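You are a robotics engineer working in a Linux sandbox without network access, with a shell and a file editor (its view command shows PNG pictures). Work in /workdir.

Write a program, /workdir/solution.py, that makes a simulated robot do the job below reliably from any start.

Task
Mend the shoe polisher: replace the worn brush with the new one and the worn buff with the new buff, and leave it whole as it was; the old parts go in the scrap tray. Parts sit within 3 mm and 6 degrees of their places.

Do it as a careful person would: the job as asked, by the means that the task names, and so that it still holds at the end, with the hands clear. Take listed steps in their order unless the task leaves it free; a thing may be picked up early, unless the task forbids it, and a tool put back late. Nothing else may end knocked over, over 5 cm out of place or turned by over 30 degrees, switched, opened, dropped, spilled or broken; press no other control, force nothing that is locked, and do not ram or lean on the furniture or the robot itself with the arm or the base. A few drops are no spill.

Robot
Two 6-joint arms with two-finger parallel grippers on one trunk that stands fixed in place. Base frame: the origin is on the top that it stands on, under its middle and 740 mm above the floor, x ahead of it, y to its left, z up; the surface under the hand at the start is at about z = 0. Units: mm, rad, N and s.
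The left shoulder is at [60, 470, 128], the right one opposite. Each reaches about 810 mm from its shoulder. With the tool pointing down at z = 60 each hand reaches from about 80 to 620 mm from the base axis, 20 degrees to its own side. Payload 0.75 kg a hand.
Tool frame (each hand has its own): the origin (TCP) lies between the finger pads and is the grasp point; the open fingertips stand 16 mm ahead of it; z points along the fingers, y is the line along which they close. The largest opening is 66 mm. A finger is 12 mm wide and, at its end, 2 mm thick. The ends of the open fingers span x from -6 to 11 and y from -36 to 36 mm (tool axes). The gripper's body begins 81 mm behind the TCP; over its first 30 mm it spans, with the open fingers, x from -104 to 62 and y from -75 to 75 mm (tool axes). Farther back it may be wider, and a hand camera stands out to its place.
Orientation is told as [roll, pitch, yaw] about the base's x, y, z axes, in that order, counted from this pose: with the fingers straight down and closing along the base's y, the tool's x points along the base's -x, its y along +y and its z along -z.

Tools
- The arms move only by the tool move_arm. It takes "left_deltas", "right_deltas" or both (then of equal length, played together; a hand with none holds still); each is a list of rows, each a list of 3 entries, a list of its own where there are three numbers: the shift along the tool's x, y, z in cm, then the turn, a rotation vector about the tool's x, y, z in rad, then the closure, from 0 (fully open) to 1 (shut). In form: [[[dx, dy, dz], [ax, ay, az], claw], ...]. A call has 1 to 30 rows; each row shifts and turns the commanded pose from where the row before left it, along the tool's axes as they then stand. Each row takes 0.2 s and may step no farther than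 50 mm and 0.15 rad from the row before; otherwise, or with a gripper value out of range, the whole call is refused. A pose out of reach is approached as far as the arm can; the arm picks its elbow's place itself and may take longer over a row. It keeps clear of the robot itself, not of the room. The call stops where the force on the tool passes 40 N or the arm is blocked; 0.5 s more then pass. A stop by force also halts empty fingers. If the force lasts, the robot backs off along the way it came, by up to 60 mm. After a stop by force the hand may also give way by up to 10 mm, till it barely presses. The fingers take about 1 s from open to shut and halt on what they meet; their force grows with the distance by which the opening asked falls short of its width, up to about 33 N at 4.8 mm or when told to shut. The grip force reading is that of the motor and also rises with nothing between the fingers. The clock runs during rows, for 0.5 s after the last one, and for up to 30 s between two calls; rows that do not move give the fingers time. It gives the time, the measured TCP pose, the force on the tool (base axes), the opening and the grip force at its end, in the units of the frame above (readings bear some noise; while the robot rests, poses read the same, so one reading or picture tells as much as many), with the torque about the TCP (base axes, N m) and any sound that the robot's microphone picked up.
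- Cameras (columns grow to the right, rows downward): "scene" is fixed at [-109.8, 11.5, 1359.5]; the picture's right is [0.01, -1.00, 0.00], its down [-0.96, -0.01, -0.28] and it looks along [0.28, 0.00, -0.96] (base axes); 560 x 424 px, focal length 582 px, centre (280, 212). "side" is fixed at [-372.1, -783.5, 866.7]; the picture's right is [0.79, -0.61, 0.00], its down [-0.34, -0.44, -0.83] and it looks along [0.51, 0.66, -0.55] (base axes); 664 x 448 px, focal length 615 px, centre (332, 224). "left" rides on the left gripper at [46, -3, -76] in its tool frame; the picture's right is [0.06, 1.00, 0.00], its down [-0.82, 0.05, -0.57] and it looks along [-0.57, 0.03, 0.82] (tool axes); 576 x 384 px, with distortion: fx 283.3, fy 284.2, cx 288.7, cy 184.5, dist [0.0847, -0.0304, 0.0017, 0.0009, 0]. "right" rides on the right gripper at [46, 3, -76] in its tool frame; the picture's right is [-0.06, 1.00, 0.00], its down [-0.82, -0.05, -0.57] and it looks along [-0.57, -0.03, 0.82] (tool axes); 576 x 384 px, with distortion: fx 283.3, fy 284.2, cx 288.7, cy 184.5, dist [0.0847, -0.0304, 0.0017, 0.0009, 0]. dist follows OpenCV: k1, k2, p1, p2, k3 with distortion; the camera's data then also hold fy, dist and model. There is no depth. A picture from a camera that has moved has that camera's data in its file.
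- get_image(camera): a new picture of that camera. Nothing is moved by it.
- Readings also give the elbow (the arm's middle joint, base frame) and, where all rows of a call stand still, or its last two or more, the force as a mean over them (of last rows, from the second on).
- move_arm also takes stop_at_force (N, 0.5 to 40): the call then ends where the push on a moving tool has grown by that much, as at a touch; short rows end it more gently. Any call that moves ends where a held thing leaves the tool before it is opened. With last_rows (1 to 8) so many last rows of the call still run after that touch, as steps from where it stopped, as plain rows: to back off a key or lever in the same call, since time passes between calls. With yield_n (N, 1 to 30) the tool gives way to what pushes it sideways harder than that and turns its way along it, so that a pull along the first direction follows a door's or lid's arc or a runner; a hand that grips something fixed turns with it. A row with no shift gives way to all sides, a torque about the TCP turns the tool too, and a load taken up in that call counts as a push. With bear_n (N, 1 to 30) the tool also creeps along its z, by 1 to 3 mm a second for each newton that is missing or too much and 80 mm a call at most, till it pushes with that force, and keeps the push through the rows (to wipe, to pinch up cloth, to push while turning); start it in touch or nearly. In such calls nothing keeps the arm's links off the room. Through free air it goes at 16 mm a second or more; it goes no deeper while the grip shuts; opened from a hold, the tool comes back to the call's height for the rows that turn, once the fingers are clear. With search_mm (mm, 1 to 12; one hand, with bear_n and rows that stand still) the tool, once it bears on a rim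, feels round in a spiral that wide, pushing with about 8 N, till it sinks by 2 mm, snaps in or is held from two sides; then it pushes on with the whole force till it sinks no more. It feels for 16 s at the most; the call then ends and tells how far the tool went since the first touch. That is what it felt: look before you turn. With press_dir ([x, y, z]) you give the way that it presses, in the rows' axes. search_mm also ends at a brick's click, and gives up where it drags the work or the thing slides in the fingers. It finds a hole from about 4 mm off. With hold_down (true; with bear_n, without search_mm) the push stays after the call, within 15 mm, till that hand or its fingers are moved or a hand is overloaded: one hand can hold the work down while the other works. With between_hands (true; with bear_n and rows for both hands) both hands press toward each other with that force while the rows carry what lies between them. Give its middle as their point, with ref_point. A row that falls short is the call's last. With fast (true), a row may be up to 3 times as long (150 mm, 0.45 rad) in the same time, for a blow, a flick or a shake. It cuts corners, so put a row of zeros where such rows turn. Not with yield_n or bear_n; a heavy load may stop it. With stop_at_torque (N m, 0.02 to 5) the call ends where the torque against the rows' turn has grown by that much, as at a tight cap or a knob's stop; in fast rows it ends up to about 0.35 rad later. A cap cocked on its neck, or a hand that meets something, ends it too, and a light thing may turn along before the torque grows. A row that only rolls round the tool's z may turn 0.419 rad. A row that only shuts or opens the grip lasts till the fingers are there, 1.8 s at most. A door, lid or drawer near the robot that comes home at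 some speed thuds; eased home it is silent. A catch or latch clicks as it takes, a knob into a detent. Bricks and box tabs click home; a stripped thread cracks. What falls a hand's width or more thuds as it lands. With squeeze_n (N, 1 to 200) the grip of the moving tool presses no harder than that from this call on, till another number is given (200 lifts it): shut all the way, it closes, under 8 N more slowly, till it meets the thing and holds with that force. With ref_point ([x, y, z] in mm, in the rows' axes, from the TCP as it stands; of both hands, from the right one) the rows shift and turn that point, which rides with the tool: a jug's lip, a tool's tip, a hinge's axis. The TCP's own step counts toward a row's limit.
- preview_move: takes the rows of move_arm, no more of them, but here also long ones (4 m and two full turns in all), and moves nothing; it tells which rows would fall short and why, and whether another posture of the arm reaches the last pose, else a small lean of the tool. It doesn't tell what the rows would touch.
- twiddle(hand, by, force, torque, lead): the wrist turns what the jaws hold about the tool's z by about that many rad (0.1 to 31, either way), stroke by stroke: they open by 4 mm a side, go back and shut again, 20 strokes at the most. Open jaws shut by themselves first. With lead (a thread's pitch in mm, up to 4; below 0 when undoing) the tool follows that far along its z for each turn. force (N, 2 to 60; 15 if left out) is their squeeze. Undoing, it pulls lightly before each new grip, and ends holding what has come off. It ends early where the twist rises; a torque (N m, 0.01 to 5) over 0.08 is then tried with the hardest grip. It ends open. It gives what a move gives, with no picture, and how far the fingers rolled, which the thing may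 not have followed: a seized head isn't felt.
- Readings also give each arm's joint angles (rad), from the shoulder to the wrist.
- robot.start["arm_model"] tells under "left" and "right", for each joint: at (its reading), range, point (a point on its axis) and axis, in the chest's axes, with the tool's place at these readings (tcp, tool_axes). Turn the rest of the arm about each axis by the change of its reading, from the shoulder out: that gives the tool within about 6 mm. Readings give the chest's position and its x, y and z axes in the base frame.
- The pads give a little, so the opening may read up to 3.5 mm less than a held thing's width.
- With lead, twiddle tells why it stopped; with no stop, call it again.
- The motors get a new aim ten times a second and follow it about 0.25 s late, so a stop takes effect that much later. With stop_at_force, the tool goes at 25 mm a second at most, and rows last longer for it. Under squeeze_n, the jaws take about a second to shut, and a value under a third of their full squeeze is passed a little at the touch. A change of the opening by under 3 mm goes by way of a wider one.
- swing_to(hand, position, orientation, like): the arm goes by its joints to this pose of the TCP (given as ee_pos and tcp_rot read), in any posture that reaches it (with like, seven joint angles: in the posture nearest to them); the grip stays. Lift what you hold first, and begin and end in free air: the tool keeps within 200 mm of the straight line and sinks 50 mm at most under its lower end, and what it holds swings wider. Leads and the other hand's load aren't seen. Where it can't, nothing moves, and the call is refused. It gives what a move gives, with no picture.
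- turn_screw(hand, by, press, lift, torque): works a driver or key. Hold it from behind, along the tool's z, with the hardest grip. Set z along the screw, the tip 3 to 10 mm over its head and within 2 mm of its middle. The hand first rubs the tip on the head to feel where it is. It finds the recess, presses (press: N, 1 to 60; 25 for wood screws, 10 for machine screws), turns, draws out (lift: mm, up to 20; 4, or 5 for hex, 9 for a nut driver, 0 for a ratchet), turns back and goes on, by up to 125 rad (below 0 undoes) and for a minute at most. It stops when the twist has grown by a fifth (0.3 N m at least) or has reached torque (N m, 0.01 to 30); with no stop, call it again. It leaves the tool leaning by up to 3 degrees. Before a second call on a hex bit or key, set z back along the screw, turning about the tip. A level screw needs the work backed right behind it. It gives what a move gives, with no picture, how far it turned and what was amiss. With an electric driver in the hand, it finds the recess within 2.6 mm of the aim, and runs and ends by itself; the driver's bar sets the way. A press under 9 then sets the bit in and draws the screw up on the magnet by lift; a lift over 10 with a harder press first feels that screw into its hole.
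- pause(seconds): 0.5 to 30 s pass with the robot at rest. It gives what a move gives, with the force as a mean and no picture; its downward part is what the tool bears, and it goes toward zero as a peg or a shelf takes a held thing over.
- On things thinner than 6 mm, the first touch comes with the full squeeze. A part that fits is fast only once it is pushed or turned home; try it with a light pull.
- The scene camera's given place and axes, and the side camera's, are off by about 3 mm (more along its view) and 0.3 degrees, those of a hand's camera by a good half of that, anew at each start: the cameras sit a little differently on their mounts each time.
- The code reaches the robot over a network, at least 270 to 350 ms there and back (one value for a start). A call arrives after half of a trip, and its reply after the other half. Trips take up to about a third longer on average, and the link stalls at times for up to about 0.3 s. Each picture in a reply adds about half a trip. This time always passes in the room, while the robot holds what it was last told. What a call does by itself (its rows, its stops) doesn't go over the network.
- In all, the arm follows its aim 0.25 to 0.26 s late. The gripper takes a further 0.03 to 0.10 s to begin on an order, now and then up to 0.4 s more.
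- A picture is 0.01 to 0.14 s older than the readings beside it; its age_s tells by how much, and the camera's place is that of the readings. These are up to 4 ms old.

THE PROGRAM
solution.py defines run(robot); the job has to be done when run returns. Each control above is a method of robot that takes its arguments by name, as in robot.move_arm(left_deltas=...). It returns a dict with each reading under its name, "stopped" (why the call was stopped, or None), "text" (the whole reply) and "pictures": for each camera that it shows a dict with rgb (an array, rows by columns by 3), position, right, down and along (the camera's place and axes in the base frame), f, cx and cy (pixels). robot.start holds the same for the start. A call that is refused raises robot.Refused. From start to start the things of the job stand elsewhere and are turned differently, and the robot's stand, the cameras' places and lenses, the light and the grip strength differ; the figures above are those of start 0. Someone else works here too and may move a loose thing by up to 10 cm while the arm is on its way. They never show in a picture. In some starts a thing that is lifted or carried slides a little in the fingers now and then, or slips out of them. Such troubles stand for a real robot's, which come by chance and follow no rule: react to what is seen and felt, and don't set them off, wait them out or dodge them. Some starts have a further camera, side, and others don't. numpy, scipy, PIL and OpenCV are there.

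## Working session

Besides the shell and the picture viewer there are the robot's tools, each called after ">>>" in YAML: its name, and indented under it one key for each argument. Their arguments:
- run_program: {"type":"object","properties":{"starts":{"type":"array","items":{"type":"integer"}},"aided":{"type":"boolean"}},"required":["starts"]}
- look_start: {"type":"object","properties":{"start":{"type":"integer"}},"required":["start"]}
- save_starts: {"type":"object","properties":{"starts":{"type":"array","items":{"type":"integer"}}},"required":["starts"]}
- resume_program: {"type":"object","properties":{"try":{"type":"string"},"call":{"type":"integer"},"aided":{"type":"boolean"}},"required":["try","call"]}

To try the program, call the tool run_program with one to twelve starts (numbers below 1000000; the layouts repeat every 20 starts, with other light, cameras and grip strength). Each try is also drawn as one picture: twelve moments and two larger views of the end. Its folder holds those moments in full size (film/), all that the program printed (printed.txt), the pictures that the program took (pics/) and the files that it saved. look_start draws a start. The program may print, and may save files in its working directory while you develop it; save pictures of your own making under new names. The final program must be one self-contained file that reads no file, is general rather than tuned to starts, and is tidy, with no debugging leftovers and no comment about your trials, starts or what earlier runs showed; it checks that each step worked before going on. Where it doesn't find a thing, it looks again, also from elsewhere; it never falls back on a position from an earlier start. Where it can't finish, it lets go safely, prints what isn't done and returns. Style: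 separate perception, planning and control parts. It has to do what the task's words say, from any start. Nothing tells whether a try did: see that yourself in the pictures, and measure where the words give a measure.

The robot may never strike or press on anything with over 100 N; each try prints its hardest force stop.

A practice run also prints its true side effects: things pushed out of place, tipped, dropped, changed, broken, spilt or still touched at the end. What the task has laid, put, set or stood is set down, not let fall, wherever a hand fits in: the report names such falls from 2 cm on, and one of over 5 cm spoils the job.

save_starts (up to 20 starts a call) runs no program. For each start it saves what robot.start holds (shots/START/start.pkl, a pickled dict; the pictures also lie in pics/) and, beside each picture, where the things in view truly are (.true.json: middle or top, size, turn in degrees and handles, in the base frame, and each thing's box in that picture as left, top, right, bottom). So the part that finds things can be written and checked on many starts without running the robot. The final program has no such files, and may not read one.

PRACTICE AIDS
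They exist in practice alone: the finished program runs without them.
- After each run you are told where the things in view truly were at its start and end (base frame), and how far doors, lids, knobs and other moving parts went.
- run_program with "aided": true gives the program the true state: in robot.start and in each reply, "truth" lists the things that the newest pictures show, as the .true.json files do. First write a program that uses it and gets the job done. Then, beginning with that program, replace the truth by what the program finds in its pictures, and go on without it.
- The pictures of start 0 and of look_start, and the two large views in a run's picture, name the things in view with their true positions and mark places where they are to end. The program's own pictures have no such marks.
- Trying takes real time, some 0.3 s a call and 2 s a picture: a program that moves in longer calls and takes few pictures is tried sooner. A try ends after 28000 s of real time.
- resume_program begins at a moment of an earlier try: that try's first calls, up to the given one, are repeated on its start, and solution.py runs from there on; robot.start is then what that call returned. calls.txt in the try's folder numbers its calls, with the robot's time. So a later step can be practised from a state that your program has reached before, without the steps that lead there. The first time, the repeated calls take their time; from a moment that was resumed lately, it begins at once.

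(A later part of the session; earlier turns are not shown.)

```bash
            wheel = Pose(edge + up_face * WHEEL.radius + face * WHEEL.half, frame(face, up_face))
            tool = both_ways(WHEEL, wheel)[way] * self.arm.hold.inverse()
            cost = 0.5 * np.linalg.norm(lying.p - self.linkage.shoulder) + 2 * abs(abs(slot) - 72) + 6 * tilt
            cost += 30 * max(WHEEL.radius + 8 - gap, 0)
            options.append((cost, [tool, tool.moved(away * 40), tool.moved(UP * 50)], (tool, away, lying)))
        return self.choose(options, 66, [part], self.arm.hold.apply(WHEEL.skin))

    def way_making(self, end):
        """The least shift that takes the new wheel out of the way of the parts that come off."""
        lane = Solid(end.pose.along(190), [60, 60, 38])
        rim = end.new.pose.apply(WHEEL.skin)
        for shift in grid(60, 4):
            if lane.distances(rim + shift).min() > 0 and self.room.distances(
                    rim[rim[:, 2] > 35] + shift, [end.new]).min() > 5:
                return shift
        return None


def opening_for(kind):
    return min(kind.width + 20, 66.0)
E
cat > src/i_control.py <<'E'


# =============================================================================
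# Control
# =============================================================================
class Arm:
    """Moves one arm by its joint angles, making up for the play that friction leaves in them."""

    def __init__(self, robot, side):
        self.robot, self.side = robot, side
        self.linkage = Linkage(robot.start, side)
        self.closure, self.held, self.hold = 0.0, None, None
        self.bias, self.way = np.zeros(6), np.zeros(6)
        self.play = np.array([7, 7, 7, 5, 4, 5]) * 1e-3
        self._read(robot.start)
        self.aim = self.joints.copy()

    @property
    def pose(self):
        return self.linkage.true_tool(self.joints)

    def _read(self, reply):
        angles = np.array(reply[self.side + "_joint angles"])[self.linkage.moving]
        self.joints = self.linkage.solve(tool_reading(reply, self.side), angles)
        self.opening = reply[self.side + "_grip_width"]
        self.heard = str(reply.get("heard") or "")

    def _send(self, aims, **options):
        """Command these joint angles in turn; tell whether the call ran to its end."""
        rows, last = [], self.linkage.unfold(self.aim)[0]
        for aim in aims:
            span = last.step_to(self.linkage.unfold(aim)[0])
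            count = int(max(np.linalg.norm(span[:3]) / 45, np.linalg.norm(span[3:]) / 0.135)) + 1
            for _ in range(count):
                shift, spin = span.reshape(2, 3) @ last.R / count
                rows.append([(shift / 10).tolist(), spin.tolist(), self.closure])
                last = last.nudged(span / count)
        self.aim, stopped = aims[-1], None
        while rows and not stopped:
            reply = self.robot.move_arm(**{self.side + "_deltas": rows[:30]}, **options)
            rows, stopped = rows[30:], reply["stopped"]
            self._read(reply)
        if stopped:
            self.aim, self.way = self.joints + self.bias, np.zeros(6)
        self._follow_load()
        return not stopped

    def _follow_load(self):
        part = self.held
        if part is not None:
            part.pose = self.pose * self.hold
            if self.opening < 0.5 * part.kind.width:
                self.held = None
                raise Mishap(f"the {part.name} slipped out of the fingers")

    def follow(self, path, free=True, **options):
        """Go through these joint angles; free says that nothing is touched on the way."""
        start, lag, way, passed = self.joints, self.aim - self.joints, self.way, self.joints
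        aims = []
        for joints, coming in zip(path, [*path[1:], path[-1]]):
            moves = np.abs(coming - passed) > 0.001
            way, passed = np.where(moves, np.sign(coming - passed), way), np.where(moves, joints, passed)
            lag = np.where(moves, self.bias + self.play * way, lag)
            aims.append(joints + lag)
        if not self._send(aims, **options):
            return False
        if free:
            self._learn(np.abs(path - start).max(0), way)
        self.way = way
        return True

    def _learn(self, travel, way):
        """Take in how far each joint came to rest from its aim."""
        surprise = np.where(travel > 0.001, self.aim - self.joints - self.bias - self.play * way, 0)
        short = travel.max() < 0.1
        reversed_ = (way * self.way < 0) & short
        self.play = np.clip(self.play + 0.35 * reversed_ * way * surprise, 0.001, 0.03)
        bias = self.bias + np.where(reversed_, 0.35, 0.7 if short else 1.0) * surprise
        self.bias = np.clip(bias, -0.025, 0.025)
        self.aim = self.aim - (bias - self.bias)

    def relax(self):
        """Stop pressing on whatever is touched."""
        lag = np.clip(self.aim - self.joints, self.bias - self.play, self.bias + self.play)
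        self._send([self.joints + lag])

    def grip(self, opening):
        self.closure = float(np.clip(1 - opening / 66, 0, 1))
        self._send([self.aim])

    def look(self):
        picture = self.robot.get_image(camera=self.side)["pictures"][self.side]
        return View(picture, self.linkage, self.joints, self.opening)


class Hand:
    """An arm with its planner: the moves from which the job is made."""

    def __init__(self, room, arm, other):
        self.arm, self.plan = arm, Planner(room, arm, other)

    def miss(self, goal):
        span = self.arm.pose.step_to(goal)
        return max(np.linalg.norm(span[:3]), 60 * np.linalg.norm(span[3:]))

    def travel(self, goal):
        """Go to a pose in free air, round whatever stands between."""
        if goal is None:
            raise Mishap("no pose was found that the arm can take")
        if self.miss(goal) > 3 and not (self.arm.follow(self.plan.route(goal)) and self.miss(goal) < 15):
            raise Mishap("the arm was held up on its way")

    def line(self, goal, step=20.0, limit=None, free=True):
        """Go straight; with a limit, stop where the push grows by that many newtons."""
        path = self.plan.line(self.arm.pose, self.arm.joints, goal, step)[1:]
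        return len(path) == 0 or self.arm.follow(path, free, **({"stop_at_force": limit} if limit else {}))

    def settle(self, goal, tolerance=0.7):
        for _ in range(4):
            if self.miss(goal) > tolerance:
                self.line(goal)

    def close_on(self, part, tool):
        """From its standoff, put the fingers round a part and shut them."""
        arm, standoff = self.arm, self.arm.pose
        if self.line(tool, 5, limit=15) and self.miss(tool) < 5:
            self.settle(tool, 1.0)
            arm.grip(0)
            if -4 < arm.opening - part.kind.width < 2:
                arm.held, arm.hold = part, arm.pose.inverse() * regular(part.pose, arm.pose)
                arm.hold.p[1] = 0.0
                return
            arm.grip(opening_for(part.kind))
        self.line(standoff, free=False)
        raise Mishap(f"the fingers did not get hold of the {part.name}")

    def let_go(self, opening=None):
        arm = self.arm
        arm.relax()
        part, arm.held = arm.held, None
        arm.grip(opening or opening_for(part.kind))

    def withdraw(self):
        self.line(self.arm.pose.along(-STANDOFF))

    def set_down(self, tool):
        """Lower the held part until the table bears it."""
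        self.settle(tool.moved(UP * 12), 1.5)
        self.line(tool.moved(-UP), 2, limit=8, free=False)
E
cat > src/j_job.py <<'E'


# =============================================================================
# The job
# =============================================================================
SURE = 0.42
"""The least score of an outline that counts as a sighting."""


class Job:
    def __init__(self, robot):
        self.robot = robot
        left, right = Arm(robot, "left"), Arm(robot, "right")
        self.room = Room([left.linkage.shoulder, right.linkage.shoulder])
        self.hands = [Hand(self.room, left, right), Hand(self.room, right, left)]
        self.stands = {name: Stand(picture) for name, picture in robot.start["pictures"].items()
                       if name in ("scene", "side")}
        self.overview, self.ends = None, []
        self.to_do = ["replacing the brush", "replacing the buff"]

    def do(self):
        self.take_stock()
        for end in self.ends:
            Repair(self, end).do()
            self.to_do.pop(0)

    def look_from(self, name):
        return View(self.robot.get_image(camera=name)["pictures"][name], self.stands[name])

    def rest(self, hand):
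        hand.travel(hand.plan.rest())

    def lookouts(self):
        """Fresh pictures of the bench: from the fixed cameras first, then from the hands."""
        for name in self.stands:
            yield self.look_from(name)
        for hand in self.hands:
            side = np.sign(hand.arm.linkage.shoulder[1])
            for x, y in itertools.product((230, 390), (60, 270)):
                pose = hand.plan.viewpoint(np.array([x, y * side, 0.0]), 430, 1.25)
                if pose is not None:
                    hand.travel(pose)
                    yield hand.arm.look()
            self.rest(hand)

    def find_figure(self, figure, height, name):
        for view in itertools.chain([self.overview], self.lookouts()):
            fit = figure.find(view, height)
            if fit.score > 0.4:
                return fit.pose
        raise Failure(f"the {name} is nowhere to be seen")

    def take_stock(self):
        """Find the things of the job, and calibrate the arms."""
        room = self.room
        for hand in self.hands:
            self.rest(hand)
        self.overview = self.look_from("scene")
        room.polisher = self.find_figure(POLISHER_FIGURE, AXIS_HEIGHT, "polisher")
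        if room.polisher.axis[1] < 0:
            room.polisher = room.polisher.flipped()
        room.tray = self.find_figure(TRAY_FIGURE, TRAY_HALF[0], "scrap tray")
        new = {name: Part("new " + name, WHEEL, None, WHEEL_FIGURES[colour])
               for name, colour in (("brush", "brown"), ("buff", "yellow"))}
        for part in new.values():
            place_in_cradle(part, self.find_figure(part.figure, CRADLED_HEIGHT, part.name))
        self.set_up_ends(["brush", "buff"], new)

        survey = Survey()
        survey.add(self.overview)
        for shift in (0, 40):
            for hand, end in zip(self.hands, self.ends):
                if survey.support.get(hand.arm.linkage, 0) < 6:
                    self.tour(hand, end.pose.moved(AHEAD * shift), survey)
            survey.adjust()
        fit = find_polisher(survey.views[1:], room.polisher)
        if fit.score < SURE or min(survey.support.get(hand.arm.linkage, 0) for hand in self.hands) < 4:
            raise Failure("the polisher cannot be located well enough")
        room.polisher = fit.pose
        room.tray = TRAY_FIGURE.match([self.overview], room.tray, 20, 0.1).pose
        for part in new.values():
            place_in_cradle(part, part.figure.match([self.overview], part.pose, 20, 0.2).pose)
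        left, right = (rim_lightness(survey.views, fit.pose.along(side * WHEEL.seat)) for side in (1, -1))
        self.set_up_ends(["brush", "buff"] if left >= right else ["buff", "brush"], new)
        self.ends.sort(key=lambda end: end.name != "brush")
        room.note_clutter(survey.points)

    def set_up_ends(self, names, new):
        poses = self.room.polisher, self.room.polisher.flipped()
        self.ends = [End(name, pose, new[name]) for name, pose in zip(names, poses)]
        self.room.parts = [part for end in self.ends for part in (end.worn, end.spacer, end.cap, end.new)]

    def tour(self, hand, end, survey):
        for pose in hand.plan.survey_poses(end):
            hand.travel(pose)
            survey.add(hand.arm.look())
        self.rest(hand)

    def keep_up(self):
        """See whether someone has moved the tray or a new wheel."""
        view = self.look_from("scene")
        self.room.tray = followed(view, TRAY_FIGURE, self.room.tray)
        for end in self.ends:
            if end.new.cradle is not None and abs(end.new.pose.p[2] - CRADLED_HEIGHT) < 3:
                place_in_cradle(end.new, followed(view, end.new.figure, end.new.pose))
        return view

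    def stand_clear(self):
        """Put down whatever is still held, and take both hands away."""
        for hand in self.hands:
            try:
                if hand.arm.held is not None:
                    self.put_down(hand)
                self.rest(hand)
            except Mishap as mishap:
                print(f"The {hand.arm.side} hand is not clear: {mishap}.")

    def is_bare(self, points):
        """Whether the table was seen to be free at these points."""
        view = self.overview
        seen = view.sample(view.coloured("table").astype(np.float32), view.project(points * [1, 1, 0])[None])
        return bool(view.shows(points).all() and seen.mean() > 0.8)

    def put_down(self, hand):
        """Set the held part down on a free spot of the table."""
        arm, part = hand.arm, hand.arm.held
        side = np.sign(arm.linkage.shoulder[1]) * self.room.polisher.axis
        near = self.room.polisher.p + 150 * side - 110 * AHEAD
        tool = hand.plan.parking(near, self.is_bare) or hand.plan.parking(near, lambda points: True)
        if tool is None:
            raise Mishap(f"there is no room to put the {part.name} down")
        hand.travel(tool.moved(UP * 25))
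        hand.set_down(tool)
        hand.let_go()
        if part.kind is not WHEEL:
            part.pose = Pose(part.pose.p * [1, 1, 0] + UP * part.kind.half, np.eye(3))
        hand.line(arm.pose.along(-STANDOFF).moved(UP * 10))


def place_in_cradle(part, pose):
    part.pose, part.cradle = pose, pose.moved(UP * (13 - pose.p[2]))


def followed(view, figure, pose):
    """A thing's pose, changed only if the picture clearly shows it somewhere else."""
    evidence, area = figure.cover([view], pose, np.zeros((1, 3)))
    fit = figure.match([view], pose, 120, 0.6)
    return fit.pose if fit.score > max(evidence[0] / area + 0.06, 0.25) else pose


class Repair:
    """The work on one end of the shaft, by the hand on that side; the other hand lends its camera."""

    def __init__(self, job, end):
        self.job, self.room, self.end = job, job.room, end
        self.hand, self.helper = job.hands if end.pose.axis[1] > 0 else job.hands[::-1]
        self.arm, self.plan = self.hand.arm, self.hand.plan

    def do(self):
        end = self.end
        self.job.rest(self.helper)
        for step, part in ((self.make_way, end.new), (self.park, end.cap), (self.park, end.spacer),
                           (self.make_way, end.new), (self.scrap, end.worn),
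                           (self.mount, end.new), (self.mount, end.spacer), (self.mount, end.cap)):
            self.persist(step, part)
        self.job.rest(self.hand)

    def persist(self, step, part):
        for _ in range(6):
            try:
                return step(part)
            except Mishap as mishap:
                print(f"Trying again: {mishap}.")
        raise Failure(f"the {part.name} could not be handled")

    # -- finding ------------------------------------------------------------------------------
    def sight(self, part, view):
        """The part's pose, if the view shows it at or next to where it is thought to be."""
        screens = self.room.screens([part])
        if self.end.carries(part):
            fit = find_on_shaft([view], self.end, part, screens)
        elif part.figure is not None:
            fit = part.figure.match([view], part.pose, 14, 0.2)
        else:
            fit = find_resting([view], part.kind, [part.pose], 14, screens)
        return fit.pose if fit.score > SURE else None

    def seek(self, part):
        """Look for a part that is not where it was thought to be."""
        raise Failure(f"the {part.name} is nowhere to be seen")

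    def check_hold(self):
        """See how the held part sits in the fingers."""
        arm, part = self.arm, self.arm.held
        view = (self.helper.arm if part.kind is WHEEL else arm).look()
        fit = find_in_hand(view, part.kind, part.pose, self.room.screens([part]))
        if fit.score > SURE:
            part.pose = regular(fit.pose, arm.pose)
            arm.hold = arm.pose.inverse() * part.pose
        return fit.score > SURE

    # -- taking -------------------------------------------------------------------------------
    def take_hold(self, part):
        """Find the part and shut the fingers on it."""
        hand, arm = self.hand, self.arm
        if arm.held is part:
            return
        arm.grip(66)
        for _ in range(3):
            tool = self.plan.grasp(part, self.end.carries(part))
            hand.travel(tool and tool.along(-STANDOFF))
            if part is self.end.worn and self.end.carries(part):
                break
            pose = self.sight(part, arm.look())
            if pose is None:
                self.seek(part)
                continue
            shift, part.pose = np.linalg.norm(pose.p - part.pose.p), pose
            if shift < 10:
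                break
        else:
            raise Mishap(f"the {part.name} keeps out of sight")
        tool = self.plan.grasp_like(part, tool)
        arm.grip(opening_for(part.kind))
        hand.settle(tool.along(-STANDOFF), 1.5)
        hand.close_on(part, tool)

    def fetch(self, part):
        """Take the part and draw it off the shaft, or lift it from where it rests."""
        hand, end = self.hand, self.end
        self.take_hold(part)
        if end.carries(part):
            for more in (0, 8):
                out = PIN_TIP + 7 + part.kind.half - end.place_of(part.pose)
                if out > 3:
                    hand.line(self.arm.pose.moved(end.pose.axis * (out + more)), 5, limit=30, free=False)
            if end.carries(part):
                raise Mishap(f"the {part.name} does not come off")
        elif part.pose.p[2] < 75:
            hand.line(self.arm.pose.moved(UP * (30 if part.kind is WHEEL else 20)), 8, free=False)

    # -- steps --------------------------------------------------------------------------------
    def make_way(self, part):
        """Slide the new wheel aside in its cradle if it stands in the way of the parts that come off."""
        self.job.keep_up()
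        if not np.any(self.plan.way_making(self.end)):
            return
        self.take_hold(part)
        shift = self.plan.way_making(self.end)
        if shift is not None and np.any(shift):
            self.hand.line(self.arm.pose.moved(shift + 3 * unit(shift)), 4, limit=20, free=False)
        self.hand.let_go()
        place_in_cradle(part, Pose(part.pose.p, frame(level(part.pose.axis))))
        self.hand.withdraw()

    def park(self, part):
        self.fetch(part)
        self.check_hold()
        self.job.put_down(self.hand)
        pose = self.sight(part, self.arm.look())
        if pose is None:
            self.seek(part)
        else:
            part.pose = pose

    def scrap(self, part):
        """Lay the worn wheel flat in the tray."""
        hand, arm = self.hand, self.arm
        self.fetch(part)
        plan = self.plan.scrapping()
        if plan is None:
            raise Mishap("there is no room in the tray")
        tool, away, lying = plan
        hand.travel(tool.moved(UP * 45))
        hand.set_down(tool)
        hand.let_go(66)
        part.pose = lying
        hand.line(arm.pose.moved(away * 38), 6, free=False)
        hand.line(arm.pose.along(-25).moved(UP * 30))
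        hand.travel(self.plan.viewpoint(lying.p, 230, 1.15))
        pose = self.sight(part, arm.look())
        if pose is None:
            self.seek(part)
        else:
            part.pose = pose
        if not self.room.in_tray(part.pose.p, 25):
            raise Mishap(f"the {part.name} is not in the tray")

    def mount(self, part):
        """Slide the part onto the shaft and push it home."""
        hand, arm, end, kind = self.hand, self.arm, self.end, part.kind
        if kind is WHEEL:
            self.job.keep_up()
            watch = end.pose.along(PIN_TIP + 14).p
            self.helper.travel(self.helper.plan.viewpoint(watch, 375, 0.61, -end.pose.axis - 0.25 * AHEAD))
        self.fetch(part)
        plan = self.plan.mounting(end)
        if plan is None:
            self.job.put_down(hand)
            raise Mishap(f"the {part.name} is badly held")
        arm.hold, seat = plan
        before = seat.along(PIN_TIP + (14 if kind is WHEEL else 8) + kind.half - kind.seat)
        hand.travel(before * arm.hold.inverse())
        for aside in PROBES:
            self.check_hold()
            offset = seat.R @ np.append(aside, 0)
            hand.settle(before.moved(offset) * arm.hold.inverse(), 0.6)
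            if self.push_home(part, seat.moved(offset)):
                break
            hand.line(before * arm.hold.inverse(), 5, free=False)
        else:
            raise Mishap(f"the {part.name} does not go onto the shaft")
        hand.let_go()
        part.pose = end.pose.along(end.place_of(part.pose))
        hand.withdraw()
        if kind is WHEEL:
            self.job.rest(self.helper)
        else:
            pose = self.sight(part, arm.look())
            if pose is None or end.place_of(pose) > kind.seat + (1.5 if kind is CAP else 5):
                raise Mishap(f"the {part.name} is not in its place")
            part.pose = pose

    def push_home(self, part, seat):
        hand, arm, kind = self.hand, self.arm, part.kind
        first = 4 if kind is CAP else -2
        hand.line(seat.along(first) * arm.hold.inverse(), 3, limit=12, free=False)
        short = self.end.place_of(part.pose) - kind.seat
        if kind is not CAP:
            return short < 3.5
        if short > 9:
            return False
        for _ in range(3):
            hand.line(arm.pose.moved(-seat.axis * 8), 2, limit=30, free=False)
            if "snap" in arm.heard:
                return True
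        return self.end.place_of(part.pose) - kind.seat < 1.5


PROBES = [(0, 0), (0, 0), (1.5, 0), (-1.5, 0), (0, 1.5), (0, -1.5)]


def run(robot):
    job = Job(robot)
    try:
        job.do()
    except (Failure, Mishap, robot.Refused) as trouble:
        print(f"Not done: {' and '.join(job.to_do)}, because {trouble}.")
    job.stand_clear()
E
python3 - <<'E'
s=open('/workdir/src/h_plan.py').read()
s=s.replace('''    def mounting(self, end):''','''    @staticmethod
    def grasp_like(part, planned, tool):
        """The planned grasp, moved to where the part has now been seen."""
        axis = part.pose.axis * np.sign(part.pose.axis @ planned.axis)
        return Pose(part.pose.p, turn_between(planned.axis, axis)) * Pose(tool.p - planned.p, tool.R)

    def mounting(self, end):''')
open('/workdir/src/h_plan.py','w').write(s)
s=open('/workdir/src/j_job.py').read()
s=s.replace('''            tool = self.plan.grasp(part, self.end.carries(part))
''','''            planned, tool = part.pose, self.plan.grasp(part, self.end.carries(part))
''').replace('grasp_like(part, tool)','grasp_like(part, planned, tool)')
open('/workdir/src/j_job.py','w').write(s)
E
cat > dev/tail.py <<'E'


# ---------------- dev only ----------------
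import pickle, time as _time, traceback
np.set_printoptions(precision=1, suppress=True, linewidth=200)
LOG = []; FITS = []; _out = open('trace.txt', 'w')
def say(*a): print(*a, file=_out, flush=True)
class Rec:
    def __init__(s, robot): s.robot = robot; s.start = robot.start; s.Refused = robot.Refused; LOG.append(('start', {}, dict(robot.start)))
    def __getattr__(s, n):
        def f(**kw):
            r = getattr(s.robot, n)(**kw); LOG.append((n, kw, dict(r)))
            if n == 'move_arm':
                side = 'left' if 'left_deltas' in kw else 'right'
                extra = [l for l in r['text'].split('\n') if l and not l.startswith(('left', 'right', 'time', 'chest'))]
                if r['stopped'] or extra or 'stop_at_force' in kw:
                    say('      #%d' % (len(LOG) - 1), side[0], 'lim', kw.get('stop_at_force'), 'F', r[side + '_contact_force'], 'w', r[side + '_grip_width'], extra or '')
            return r
        return f
def _f(x):
    if isinstance(x, Pose): return 'P%s a%s' % (x.p.round(1), (x.axis * 100).round())
    if isinstance(x, Fit): return 'fit %.2f L%d %s' % (x.score, x.length, _f(x.pose))
    if isinstance(x, Part): return x.name
    if isinstance(x, tuple): return ' '.join(map(_f, x))
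    return str(x)
def _trace(owner, name, before=False, after=None):
    g = owner if isinstance(owner, dict) else None
    old = g[name] if g else getattr(owner, name)
    def new(*a, **k):
        if before: say('#%d' % (len(LOG) - 1), name, *[x.name for x in a if isinstance(x, Part)])
        r = old(*a, **k)
        if after: after(r, *a, **k)
        return r
    if g: g[name] = new
    else: setattr(owner, name, new)
_look = Arm.look
def _look2(self):
    v = _look(self); v.call = len(LOG) - 1; v.truth = LOG[-1][2].get('truth'); return v
Arm.look = _look2
_lf = Job.look_from
def _lf2(self, name):
    v = _lf(self, name); v.call = len(LOG) - 1; v.truth = LOG[-1][2].get('truth'); return v
Job.look_from = _lf2
def _note(name, views, body, fit, screens=(), ref=None):
    v = views[-1]
    say('   ', name, '#%d' % v.call, _f(fit), '' if ref is None else 'd%s %.1fdeg' % (ref.local(fit.pose.p).round(1), np.degrees(angle_between(ref.axis, fit.pose.axis))))
    FITS.append((name, v.call, fit.score, Outline(v, body, fit.pose, screens).pixels, v.project(fit.pose.p)))
for _n in ('make_way', 'park', 'scrap', 'mount', 'seek'): _trace(Repair, _n, True)
_G = globals()
_trace(_G, 'find_on_shaft', after=lambda r, views, end, part, screens: _note('shaft', views, part.kind.body, r, screens, end.pose.along(part.kind.seat)))
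_trace(_G, 'find_in_hand', after=lambda r, view, kind, expected, screens=(): _note('hand', [view], kind.body, r, screens, expected))
_trace(_G, 'find_resting', after=lambda r, views, kind, guesses, reach, screens: _note('rest', views, kind.body, r, screens, guesses[0]))
_trace(_G, 'find_polisher', after=lambda r, views, guess: _note('polisher', views, WHOLE_POLISHER, r, (), guess))
_trace(_G, 'rim_lightness', after=lambda r, *a: say('    rim', round(r, 2)))
_trace(Figure, 'match', after=lambda r, s, views, guess, reach, swing: (reach < 30 or np.linalg.norm(r.pose.p - guess.p) > 6) and say('    figure', s.pieces[0][0], '#%d' % views[-1].call, _f(r), (r.pose.p - guess.p).round(1)))
_trace(Survey, 'adjust', after=lambda r, s: say('    survey', len(s.points), [int(x) for x in s.support.values()], *[(c.errors * np.where(c.spread < 0.1, 1e3, 1)).round() for c in s.support]))
_trace(Hand, 'close_on', after=lambda r, s, part, tool: say('    closed #%d' % (len(LOG) - 1), part.name, 'w', s.arm.opening, 'miss', tool.local(s.arm.pose.p).round(1), 'q', s.arm.joints.round(1)))
_trace(Hand, 'set_down', after=lambda r, s, tool: say('    set_down', _f(tool), 'miss', (s.arm.pose.p - tool.p).round(1), 'q', s.arm.joints.round(1)))
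_trace(Repair, 'push_home', after=lambda r, s, part, seat: say('    pushed', r, seat.local(part.pose.p).round(1), 'play', (s.arm.play * 1e3).round(), 'bias', (s.arm.bias * 1e3).round()))
_trace(Planner, 'way_making', after=lambda r, s, end: say('    way', r))
_run = run
_print = print
def print(*a, **k):
    _print(*a, **k)
    if 'file' not in k: _print('!! #%d' % (len(LOG) - 1), *a, file=_out, flush=True)
def run(robot):
    t = _time.time()
    try: _run(Rec(robot))
    except Exception: print(traceback.format_exc())
    finally:
        say('real', round(_time.time() - t)); pickle.dump(LOG, open('log.pkl', 'wb')); pickle.dump(FITS, open('fits.pkl', 'wb'))
E
cat > dev/build.sh <<'E'
#!/bin/bash
# build.sh [dev] : concatenate src into solution.py (with the tracing tail if "dev")
cd /workdir; cat src/*.py > solution.py; [ "$1" = dev ] && cat dev/tail.py $2 >> solution.py; python3 -m py_compile solution.py && wc -l solution.py
E
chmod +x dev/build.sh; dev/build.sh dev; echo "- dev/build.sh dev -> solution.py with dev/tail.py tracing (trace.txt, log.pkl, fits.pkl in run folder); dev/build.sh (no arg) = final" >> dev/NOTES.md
```

```text
1791 solution.py
```

```bash
cd /workdir && ls && wc -l src/* dev/tail.py
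```

```text
__pycache__
dev
pics
runs
shots
solution.py
src
start0
v
  236 src/a_head.py
  140 src/b_view.py
  123 src/d_survey.py
  193 src/e_fit.py
   66 src/f_figure.py
  137 src/g_things.py
  327 src/h_plan.py
  149 src/i_control.py
  349 src/j_job.py
   71 dev/tail.py
 1791 total
```

```bash
cd /workdir && cat src/a_head.py src/b_view.py
```

```text
"""Mend the shoe polisher: change its brush and its buff for the new ones.

Each end of the shaft carries a wheel, a spacer and a snap-on cap.  The hand on
that side takes the three off, lays the worn wheel in the scrap tray and puts the
new wheel, the spacer and the cap back on.  The arms' readings are off by an
amount that changes with the posture, so each grasp and each insertion is aimed
with the hand's own camera.

Parts of this file: geometry, perception, planning, control, the job.
Units: mm, rad, N, in the robot's base frame.
"""
import itertools

import cv2
import numpy as np
from scipy import sparse
from scipy.sparse.csgraph import connected_components
from scipy.spatial import cKDTree
from scipy.spatial.transform import Rotation


class Mishap(Exception):
    """A step did not work; it may be tried again."""


class Failure(Exception):
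    """The job cannot be finished."""


# =============================================================================
# Geometry
# =============================================================================
UP = np.array([0.0, 0.0, 1.0])
AHEAD = np.array([1.0, 0.0, 0.0])
TOOL_DOWN = np.diag([-1.0, 1.0, -1.0])


def unit(v):
    v = np.asarray(v, float)
    return v / np.linalg.norm(v)


def level(v):
    """The horizontal direction of a vector."""
    return unit([v[0], v[1], 0.0])


def turn(vector):
    """The rotation matrix of a rotation vector."""
    return cv2.Rodrigues(np.asarray(vector, float))[0]


def turn_of(matrix):
    """The rotation vector of a rotation matrix."""
    return cv2.Rodrigues(matrix)[0][:, 0]


def turn_between(a, b):
    """The smallest rotation that takes direction a to direction b."""
    normal = np.cross(a, b)
    sine = np.linalg.norm(normal)
    return turn(normal / max(sine, 1e-9) * np.arctan2(sine, a @ b))


def angle_between(a, b):
    return float(np.arctan2(np.linalg.norm(np.cross(a, b)), a @ b))


def frame(z, x=None):
    """Axes (as columns) with the given z, and with x as near as can be to the given x."""
    z = unit(z)
    if x is None:
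        x = UP if abs(z[2]) < 0.9 else AHEAD
    x = unit(x - z * (x @ z))
    return np.column_stack([x, np.cross(z, x), z])


def heading(yaw):
    return np.array([np.cos(yaw), np.sin(yaw), 0.0])


def on_bench(point):
    """Whether a point lies in the part of the bench that the arms can work on."""
    return -60 < point[0] < 680 and abs(point[1]) < 580


def grid(reach, step):
    """Horizontal shifts that cover a disc, the shortest first."""
    line = np.arange(-np.floor(reach / step), reach / step + 1e-6) * step
    shifts = np.array([[x, y, 0.0] for x in line for y in line if np.hypot(x, y) <= reach + step / 2])
    return shifts[np.argsort(np.linalg.norm(shifts, axis=1), kind="stable")]


def circle(radius, z, count=16):
    return np.array([heading(angle) * radius + UP * z for angle in np.arange(count) * 2 * np.pi / count])


def nearest_axes(columns):
    """Exact axes from rounded ones."""
    return Rotation.from_matrix(np.array(columns, float).T).as_matrix()


def cross_matrices(vectors):
    return np.cross(np.eye(3), vectors[:, None])


class Pose:
    """A place p and axes R."""

    def __init__(self, p, R):
        self.p, self.R = np.array(p, float), np.array(R, float)

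    @property
    def axis(self):
        return self.R[:, 2]

    def __mul__(self, other):
        return Pose(self.p + self.R @ other.p, self.R @ other.R)

    def inverse(self):
        return Pose(-self.R.T @ self.p, self.R.T)

    def apply(self, points):
        return np.asarray(points) @ self.R.T + self.p

    def local(self, points):
        return (np.asarray(points) - self.p) @ self.R

    def moved(self, shift):
        return Pose(self.p + shift, self.R)

    def along(self, distance):
        return self.moved(self.axis * distance)

    def spun(self, vector):
        """This pose turned about its own axes."""
        return Pose(self.p, self.R @ turn(vector))

    def flipped(self):
        return self.spun([np.pi, 0, 0])

    def nudged(self, step):
        """This pose shifted by step[:3] and turned about its place by step[3:]."""
        return Pose(self.p + step[:3], turn(step[3:]) @ self.R)

    def step_to(self, other):
        return np.concatenate([other.p - self.p, turn_of(other.R @ self.R.T)])

    def towards(self, other, share):
        return self.nudged(self.step_to(other) * share)


def tool_reading(reply, side):
    angles = reply[side + "_tcp_rot"]
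    return Pose(reply[side + "_ee_pos"], Rotation.from_euler("xyz", angles).as_matrix() @ TOOL_DOWN)


def camera_reading(picture):
    return Pose(picture["position"], nearest_axes([picture[name] for name in ("right", "down", "along")]))


class Linkage:
    """An arm's joints and camera, with the errors of its readings.

    errors: shift and turn of the arm's foot, offsets of the six joints, shift and turn of
    the camera on its mount.  Joint angles are always those that the motors read.
    """

    spread = np.array([5.0] * 3 + [0.008] * 3 + [0.012] * 3 + [0.06] * 3 + [1.8] * 3 + [0.003] * 3)

    def __init__(self, start, side):
        model = start["arm_model"][side]
        chest = Pose(start["chest position"], nearest_axes(start["chest axes"]))
        self.moving = [i for i, (low, high) in enumerate(model["range"]) if high > low]
        self.zero = np.array(model["at"])[self.moving]
        self.limits = np.array(model["range"])[self.moving]
        self.points = chest.apply(np.array(model["point"])[self.moving])
        self.axes = np.array([chest.R @ unit(model["axis"][i]) for i in self.moving])
        self.tool = chest * Pose(model["tcp"], nearest_axes(model["tool_axes"]))
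        self.mount = tool_reading(start, side).inverse() * camera_reading(start["pictures"][side])
        self.shoulder = self.points[1]
        self.errors = np.zeros(18)

    def unfold(self, joints):
        """The tool's pose as it is read, and the joints' places and axes."""
        R, shift = np.eye(3), np.zeros(3)
        points, axes = np.empty((6, 3)), np.empty((6, 3))
        for i, angle in enumerate(joints - self.zero):
            points[i], axes[i] = R @ self.points[i] + shift, R @ self.axes[i]
            R = R @ turn(self.axes[i] * angle)
            shift = points[i] - R @ self.points[i]
        return Pose(shift, R) * self.tool, points, axes

    def solve(self, reading, joints):
        """The joint angles, next to the given ones, at which the tool reads so."""
        scale = np.array([1, 1, 1, 200, 200, 200.0])
        for _ in range(40):
            tool, points, axes = self.unfold(joints)
            miss = tool.step_to(reading) * scale
            if miss @ miss < 1e-4:
                break
            rates = np.hstack([np.cross(axes, tool.p - points), axes]) * scale
            step = np.linalg.solve(rates @ rates.T + np.eye(6), rates @ miss)
            joints = joints + step / max(1.0, np.abs(step).max() / 0.3)
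        return joints

    def _foot(self, errors):
        R = turn(errors[3:6])
        return Pose(errors[:3] + self.shoulder - R @ self.shoulder, R)

    def true_tool(self, joints, errors=None):
        errors = self.errors if errors is None else errors
        return self._foot(errors) * self.unfold(joints + errors[6:12])[0]

    def true_camera(self, joints, errors):
        return self.true_tool(joints, errors) * self.mount.nudged(errors[12:])

    def joints_for(self, pose, joints):
        """The joint angles, next to the given ones, that put the tool truly at this pose."""
        offsets = self.errors[6:12]
        return self.solve(self._foot(self.errors).inverse() * pose, joints + offsets) - offsets


class Stand:
    """A fixed camera, with the errors of its given place."""

    spread = np.array([3.5] * 3 + [0.005] * 3)

    def __init__(self, picture):
        self.given = camera_reading(picture)
        self.errors = np.zeros(6)

    def true_camera(self, joints, errors):
        return self.given.nudged(errors)


# =============================================================================
# Perception: pictures
# =============================================================================
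FINGER_SECTIONS = [(17, -4, 10, 2), (-15, -10, 19, 11), (-45, -20, 28, 22), (-60, -22, 30, 24)]
"""A finger's cross-sections: tool z, least and greatest tool x, thickness."""

WOOD = np.array([0.07, -0.24])
COLOURS = {"green": (-1.5, -0.2, -0.2, 0.28), "red": (0.24, 4.0, -0.1, 0.6), "brown": (0.22, 0.9, -0.8, -0.12),
           "yellow": (-0.1, 0.24, -3.0, -0.36), "table": (-0.07, 0.08, -0.12, 0.08)}
"""Ranges of log(red / green) and log(blue / green), counted from those of the table's wood."""


class View:
    """A picture, taken from a Stand or from a Linkage whose fingers hide part of it."""

    def __init__(self, picture, carrier, joints=None, opening=0.0):
        self.rgb = np.asarray(picture["rgb"], np.float32)
        self.height, self.width = self.rgb.shape[:2]
        self.focal = np.array([picture["f"], picture.get("fy", picture["f"])], float)
        self.centre = np.array([picture["cx"], picture["cy"]], float) - 0.5
        self.dist = np.array(picture.get("dist", np.zeros(5)), float)
        self.carrier, self.joints, self.opening = carrier, joints, opening
        if joints is not None:
            self.joints = carrier.solve(camera_reading(picture) * carrier.mount.inverse(), joints)
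        self.place()
        self.covered = np.zeros((self.height, self.width), np.uint8)
        if joints is not None:
            self._cover_fingers()
        red, green, blue = cv2.split(cv2.GaussianBlur(self.rgb, (0, 0), 0.7))
        self.tones = cv2.merge([(red + green + blue) / 3, 1.3 * (red - green), 1.3 * (green - blue)])
        self._edge_maps, self._chroma, self._sums = None, None, {}

    def place(self):
        """Work out the camera's pose from what is now known of its carrier's errors."""
        self.pose = self.carrier.true_camera(self.joints, self.carrier.errors)
        self.tool = None if self.joints is None else self.carrier.true_tool(self.joints)

    def _cover_fingers(self):
        for side in (-1, 1):
            corners = np.array([[x, side * (self.opening / 2 + y), z]
                                for z, x0, x1, thick in FINGER_SECTIONS
                                for x in (x0, x1) for y in (0, thick)])
            seen = self.pose.local(self.tool.apply(corners))
            pixels = seen[:, :2] / np.maximum(seen[:, 2:], 8.0) * self.focal + self.centre
            cv2.fillConvexPoly(self.covered, cv2.convexHull(pixels.astype(np.int32)), 1)
        self.covered = cv2.dilate(self.covered, np.ones((9, 9), np.uint8))

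    def project(self, points):
        seen = self.pose.local(points)
        xy = seen[..., :2] / np.maximum(seen[..., 2:], 1.0)
        x, y = xy[..., 0], xy[..., 1]
        r2 = np.minimum(x * x + y * y, 2.0)
        k1, k2, p1, p2, k3 = self.dist
        gain = 1 + r2 * (k1 + r2 * (k2 + r2 * k3))
        bent = np.stack([x * gain + 2 * p1 * x * y + p2 * (r2 + 2 * x * x),
                         y * gain + p1 * (r2 + 2 * y * y) + 2 * p2 * x * y], -1)
        return bent * self.focal + self.centre

    def slopes(self, pixels):
        """The pixels' places on the plane one unit ahead of the camera."""
        bent = (np.asarray(pixels, float).reshape(-1, 1, 2) - self.centre) / self.focal
        return cv2.undistortPoints(bent, np.eye(3), self.dist)[:, 0]

    def rays(self, pixels):
        """Unit directions in the base frame through these pixels."""
        xy = self.slopes(pixels)
        rays = np.column_stack([xy, np.ones(len(xy))]) @ self.pose.R.T
        return rays / np.linalg.norm(rays, axis=1, keepdims=True)

    def at_height(self, pixels, z):
        """Where the rays through these pixels reach the height z."""
        rays = self.rays(pixels)
        return self.pose.p + rays * ((z - self.pose.p[2]) / np.minimum(rays[:, 2:], -1e-3))

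    def pixel_size(self, point):
        return max(self.pose.local(point)[2], 30.0) / self.focal[0]

    def shows(self, points, margin=3):
        """Which points lie in the picture and not behind a finger."""
        pixels = np.round(self.project(points)).astype(int)
        limit = np.array([self.width, self.height]) - 1
        shown = np.all((pixels >= margin) & (pixels <= limit - margin), -1)
        shown &= self.pose.local(points)[..., 2] > 25
        pixels = np.clip(pixels, 0, limit)
        covered = self.covered[pixels[..., 1], pixels[..., 0]] > 0
        if self.tool is not None:
            covered &= np.abs(self.tool.local(points)[..., 1]) > self.opening / 2 - 3
        return shown & ~covered

    def sample(self, image, pixels, how=cv2.INTER_LINEAR):
        """The image's values at an array of pixel positions."""
        flat = np.asarray(pixels, np.float32).reshape(len(pixels), -1, 2)
        values = cv2.remap(image, flat, None, how, borderMode=cv2.BORDER_REPLICATE)
        return values.reshape(pixels.shape[:-1] + image.shape[2:])

    def coloured(self, colour):
        """Which pixels have this colour."""
        if self._chroma is None:
            logs = np.log(cv2.GaussianBlur(self.rgb, (0, 0), 0.9) + 6)
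            chroma = logs[..., [0, 2]] - logs[..., 1:2]
            wood = np.all(np.abs(chroma - WOOD) < 0.15, -1) & (logs[..., 1] > np.median(logs[..., 1]))
            reference = np.median(chroma[wood], 0) if wood.sum() > 2000 else WOOD
            self._chroma = chroma - reference, logs[..., 1] - np.percentile(logs[..., 1], 80)
        (chroma, light), (r0, r1, b0, b1) = self._chroma, COLOURS[colour]
        inside = (chroma[..., 0] > r0) & (chroma[..., 0] < r1) & (chroma[..., 1] > b0) & (chroma[..., 1] < b1)
        return inside & (self.covered == 0) & (light > (-0.8 if colour == "table" else -2.3))

    def running_sums(self, colour):
        """Along each row, the sum of the evidence for a thing of this colour; bare table counts against."""
        if colour not in self._sums:
            evidence = np.pad(self.coloured(colour) - 0.7 * self.coloured("table"), 1)
            self._sums[colour] = (np.cumsum(evidence, 1) - evidence / 2).astype(np.float32)
        return self._sums[colour]

    def blobs(self, mask, height, least):
        """The places, at this height, of the mask's patches that cover at least so many square mm."""
        mask = cv2.morphologyEx(mask.astype(np.uint8), cv2.MORPH_CLOSE, np.ones((3, 3)))
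        _, _, stats, middles = cv2.connectedComponentsWithStats(mask)
        if len(stats) < 2:
            return []
        places = self.at_height(middles[1:], height)
        areas = stats[1:, 4] * (self.pose.local(places)[:, 2] / self.focal[0]) ** 2
        return [places[i] for i in np.argsort(-areas) if areas[i] > least and on_bench(places[i])]

    def edge_maps(self, count=12):
        """For each direction of a normal, how strong an edge there is near each pixel (0 to 1)."""
        if self._edge_maps is None:
            light = cv2.GaussianBlur(self.tones[..., 0], (0, 0), 4) + 20
            gx = cv2.Sobel(self.tones, cv2.CV_32F, 1, 0, scale=1 / 8) / light[..., None]
            gy = cv2.Sobel(self.tones, cv2.CV_32F, 0, 1, scale=1 / 8) / light[..., None]
            xx, xy, yy = (cv2.GaussianBlur((a * b).sum(2), (0, 0), 0.8)
                          for a, b in ((gx, gx), (gx, gy), (gy, gy)))
            maps = []
            for angle in np.arange(count) * np.pi / count:
                c, s = float(np.cos(angle)), float(np.sin(angle))
                across = c * c * xx + 2 * c * s * xy + s * s * yy
                strength = np.sqrt(np.maximum(across - 4 * (xx + yy - across), 0))
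                maps.append(strength / (strength + 0.04))
            self._edge_maps = np.array(maps)
        return self._edge_maps
```

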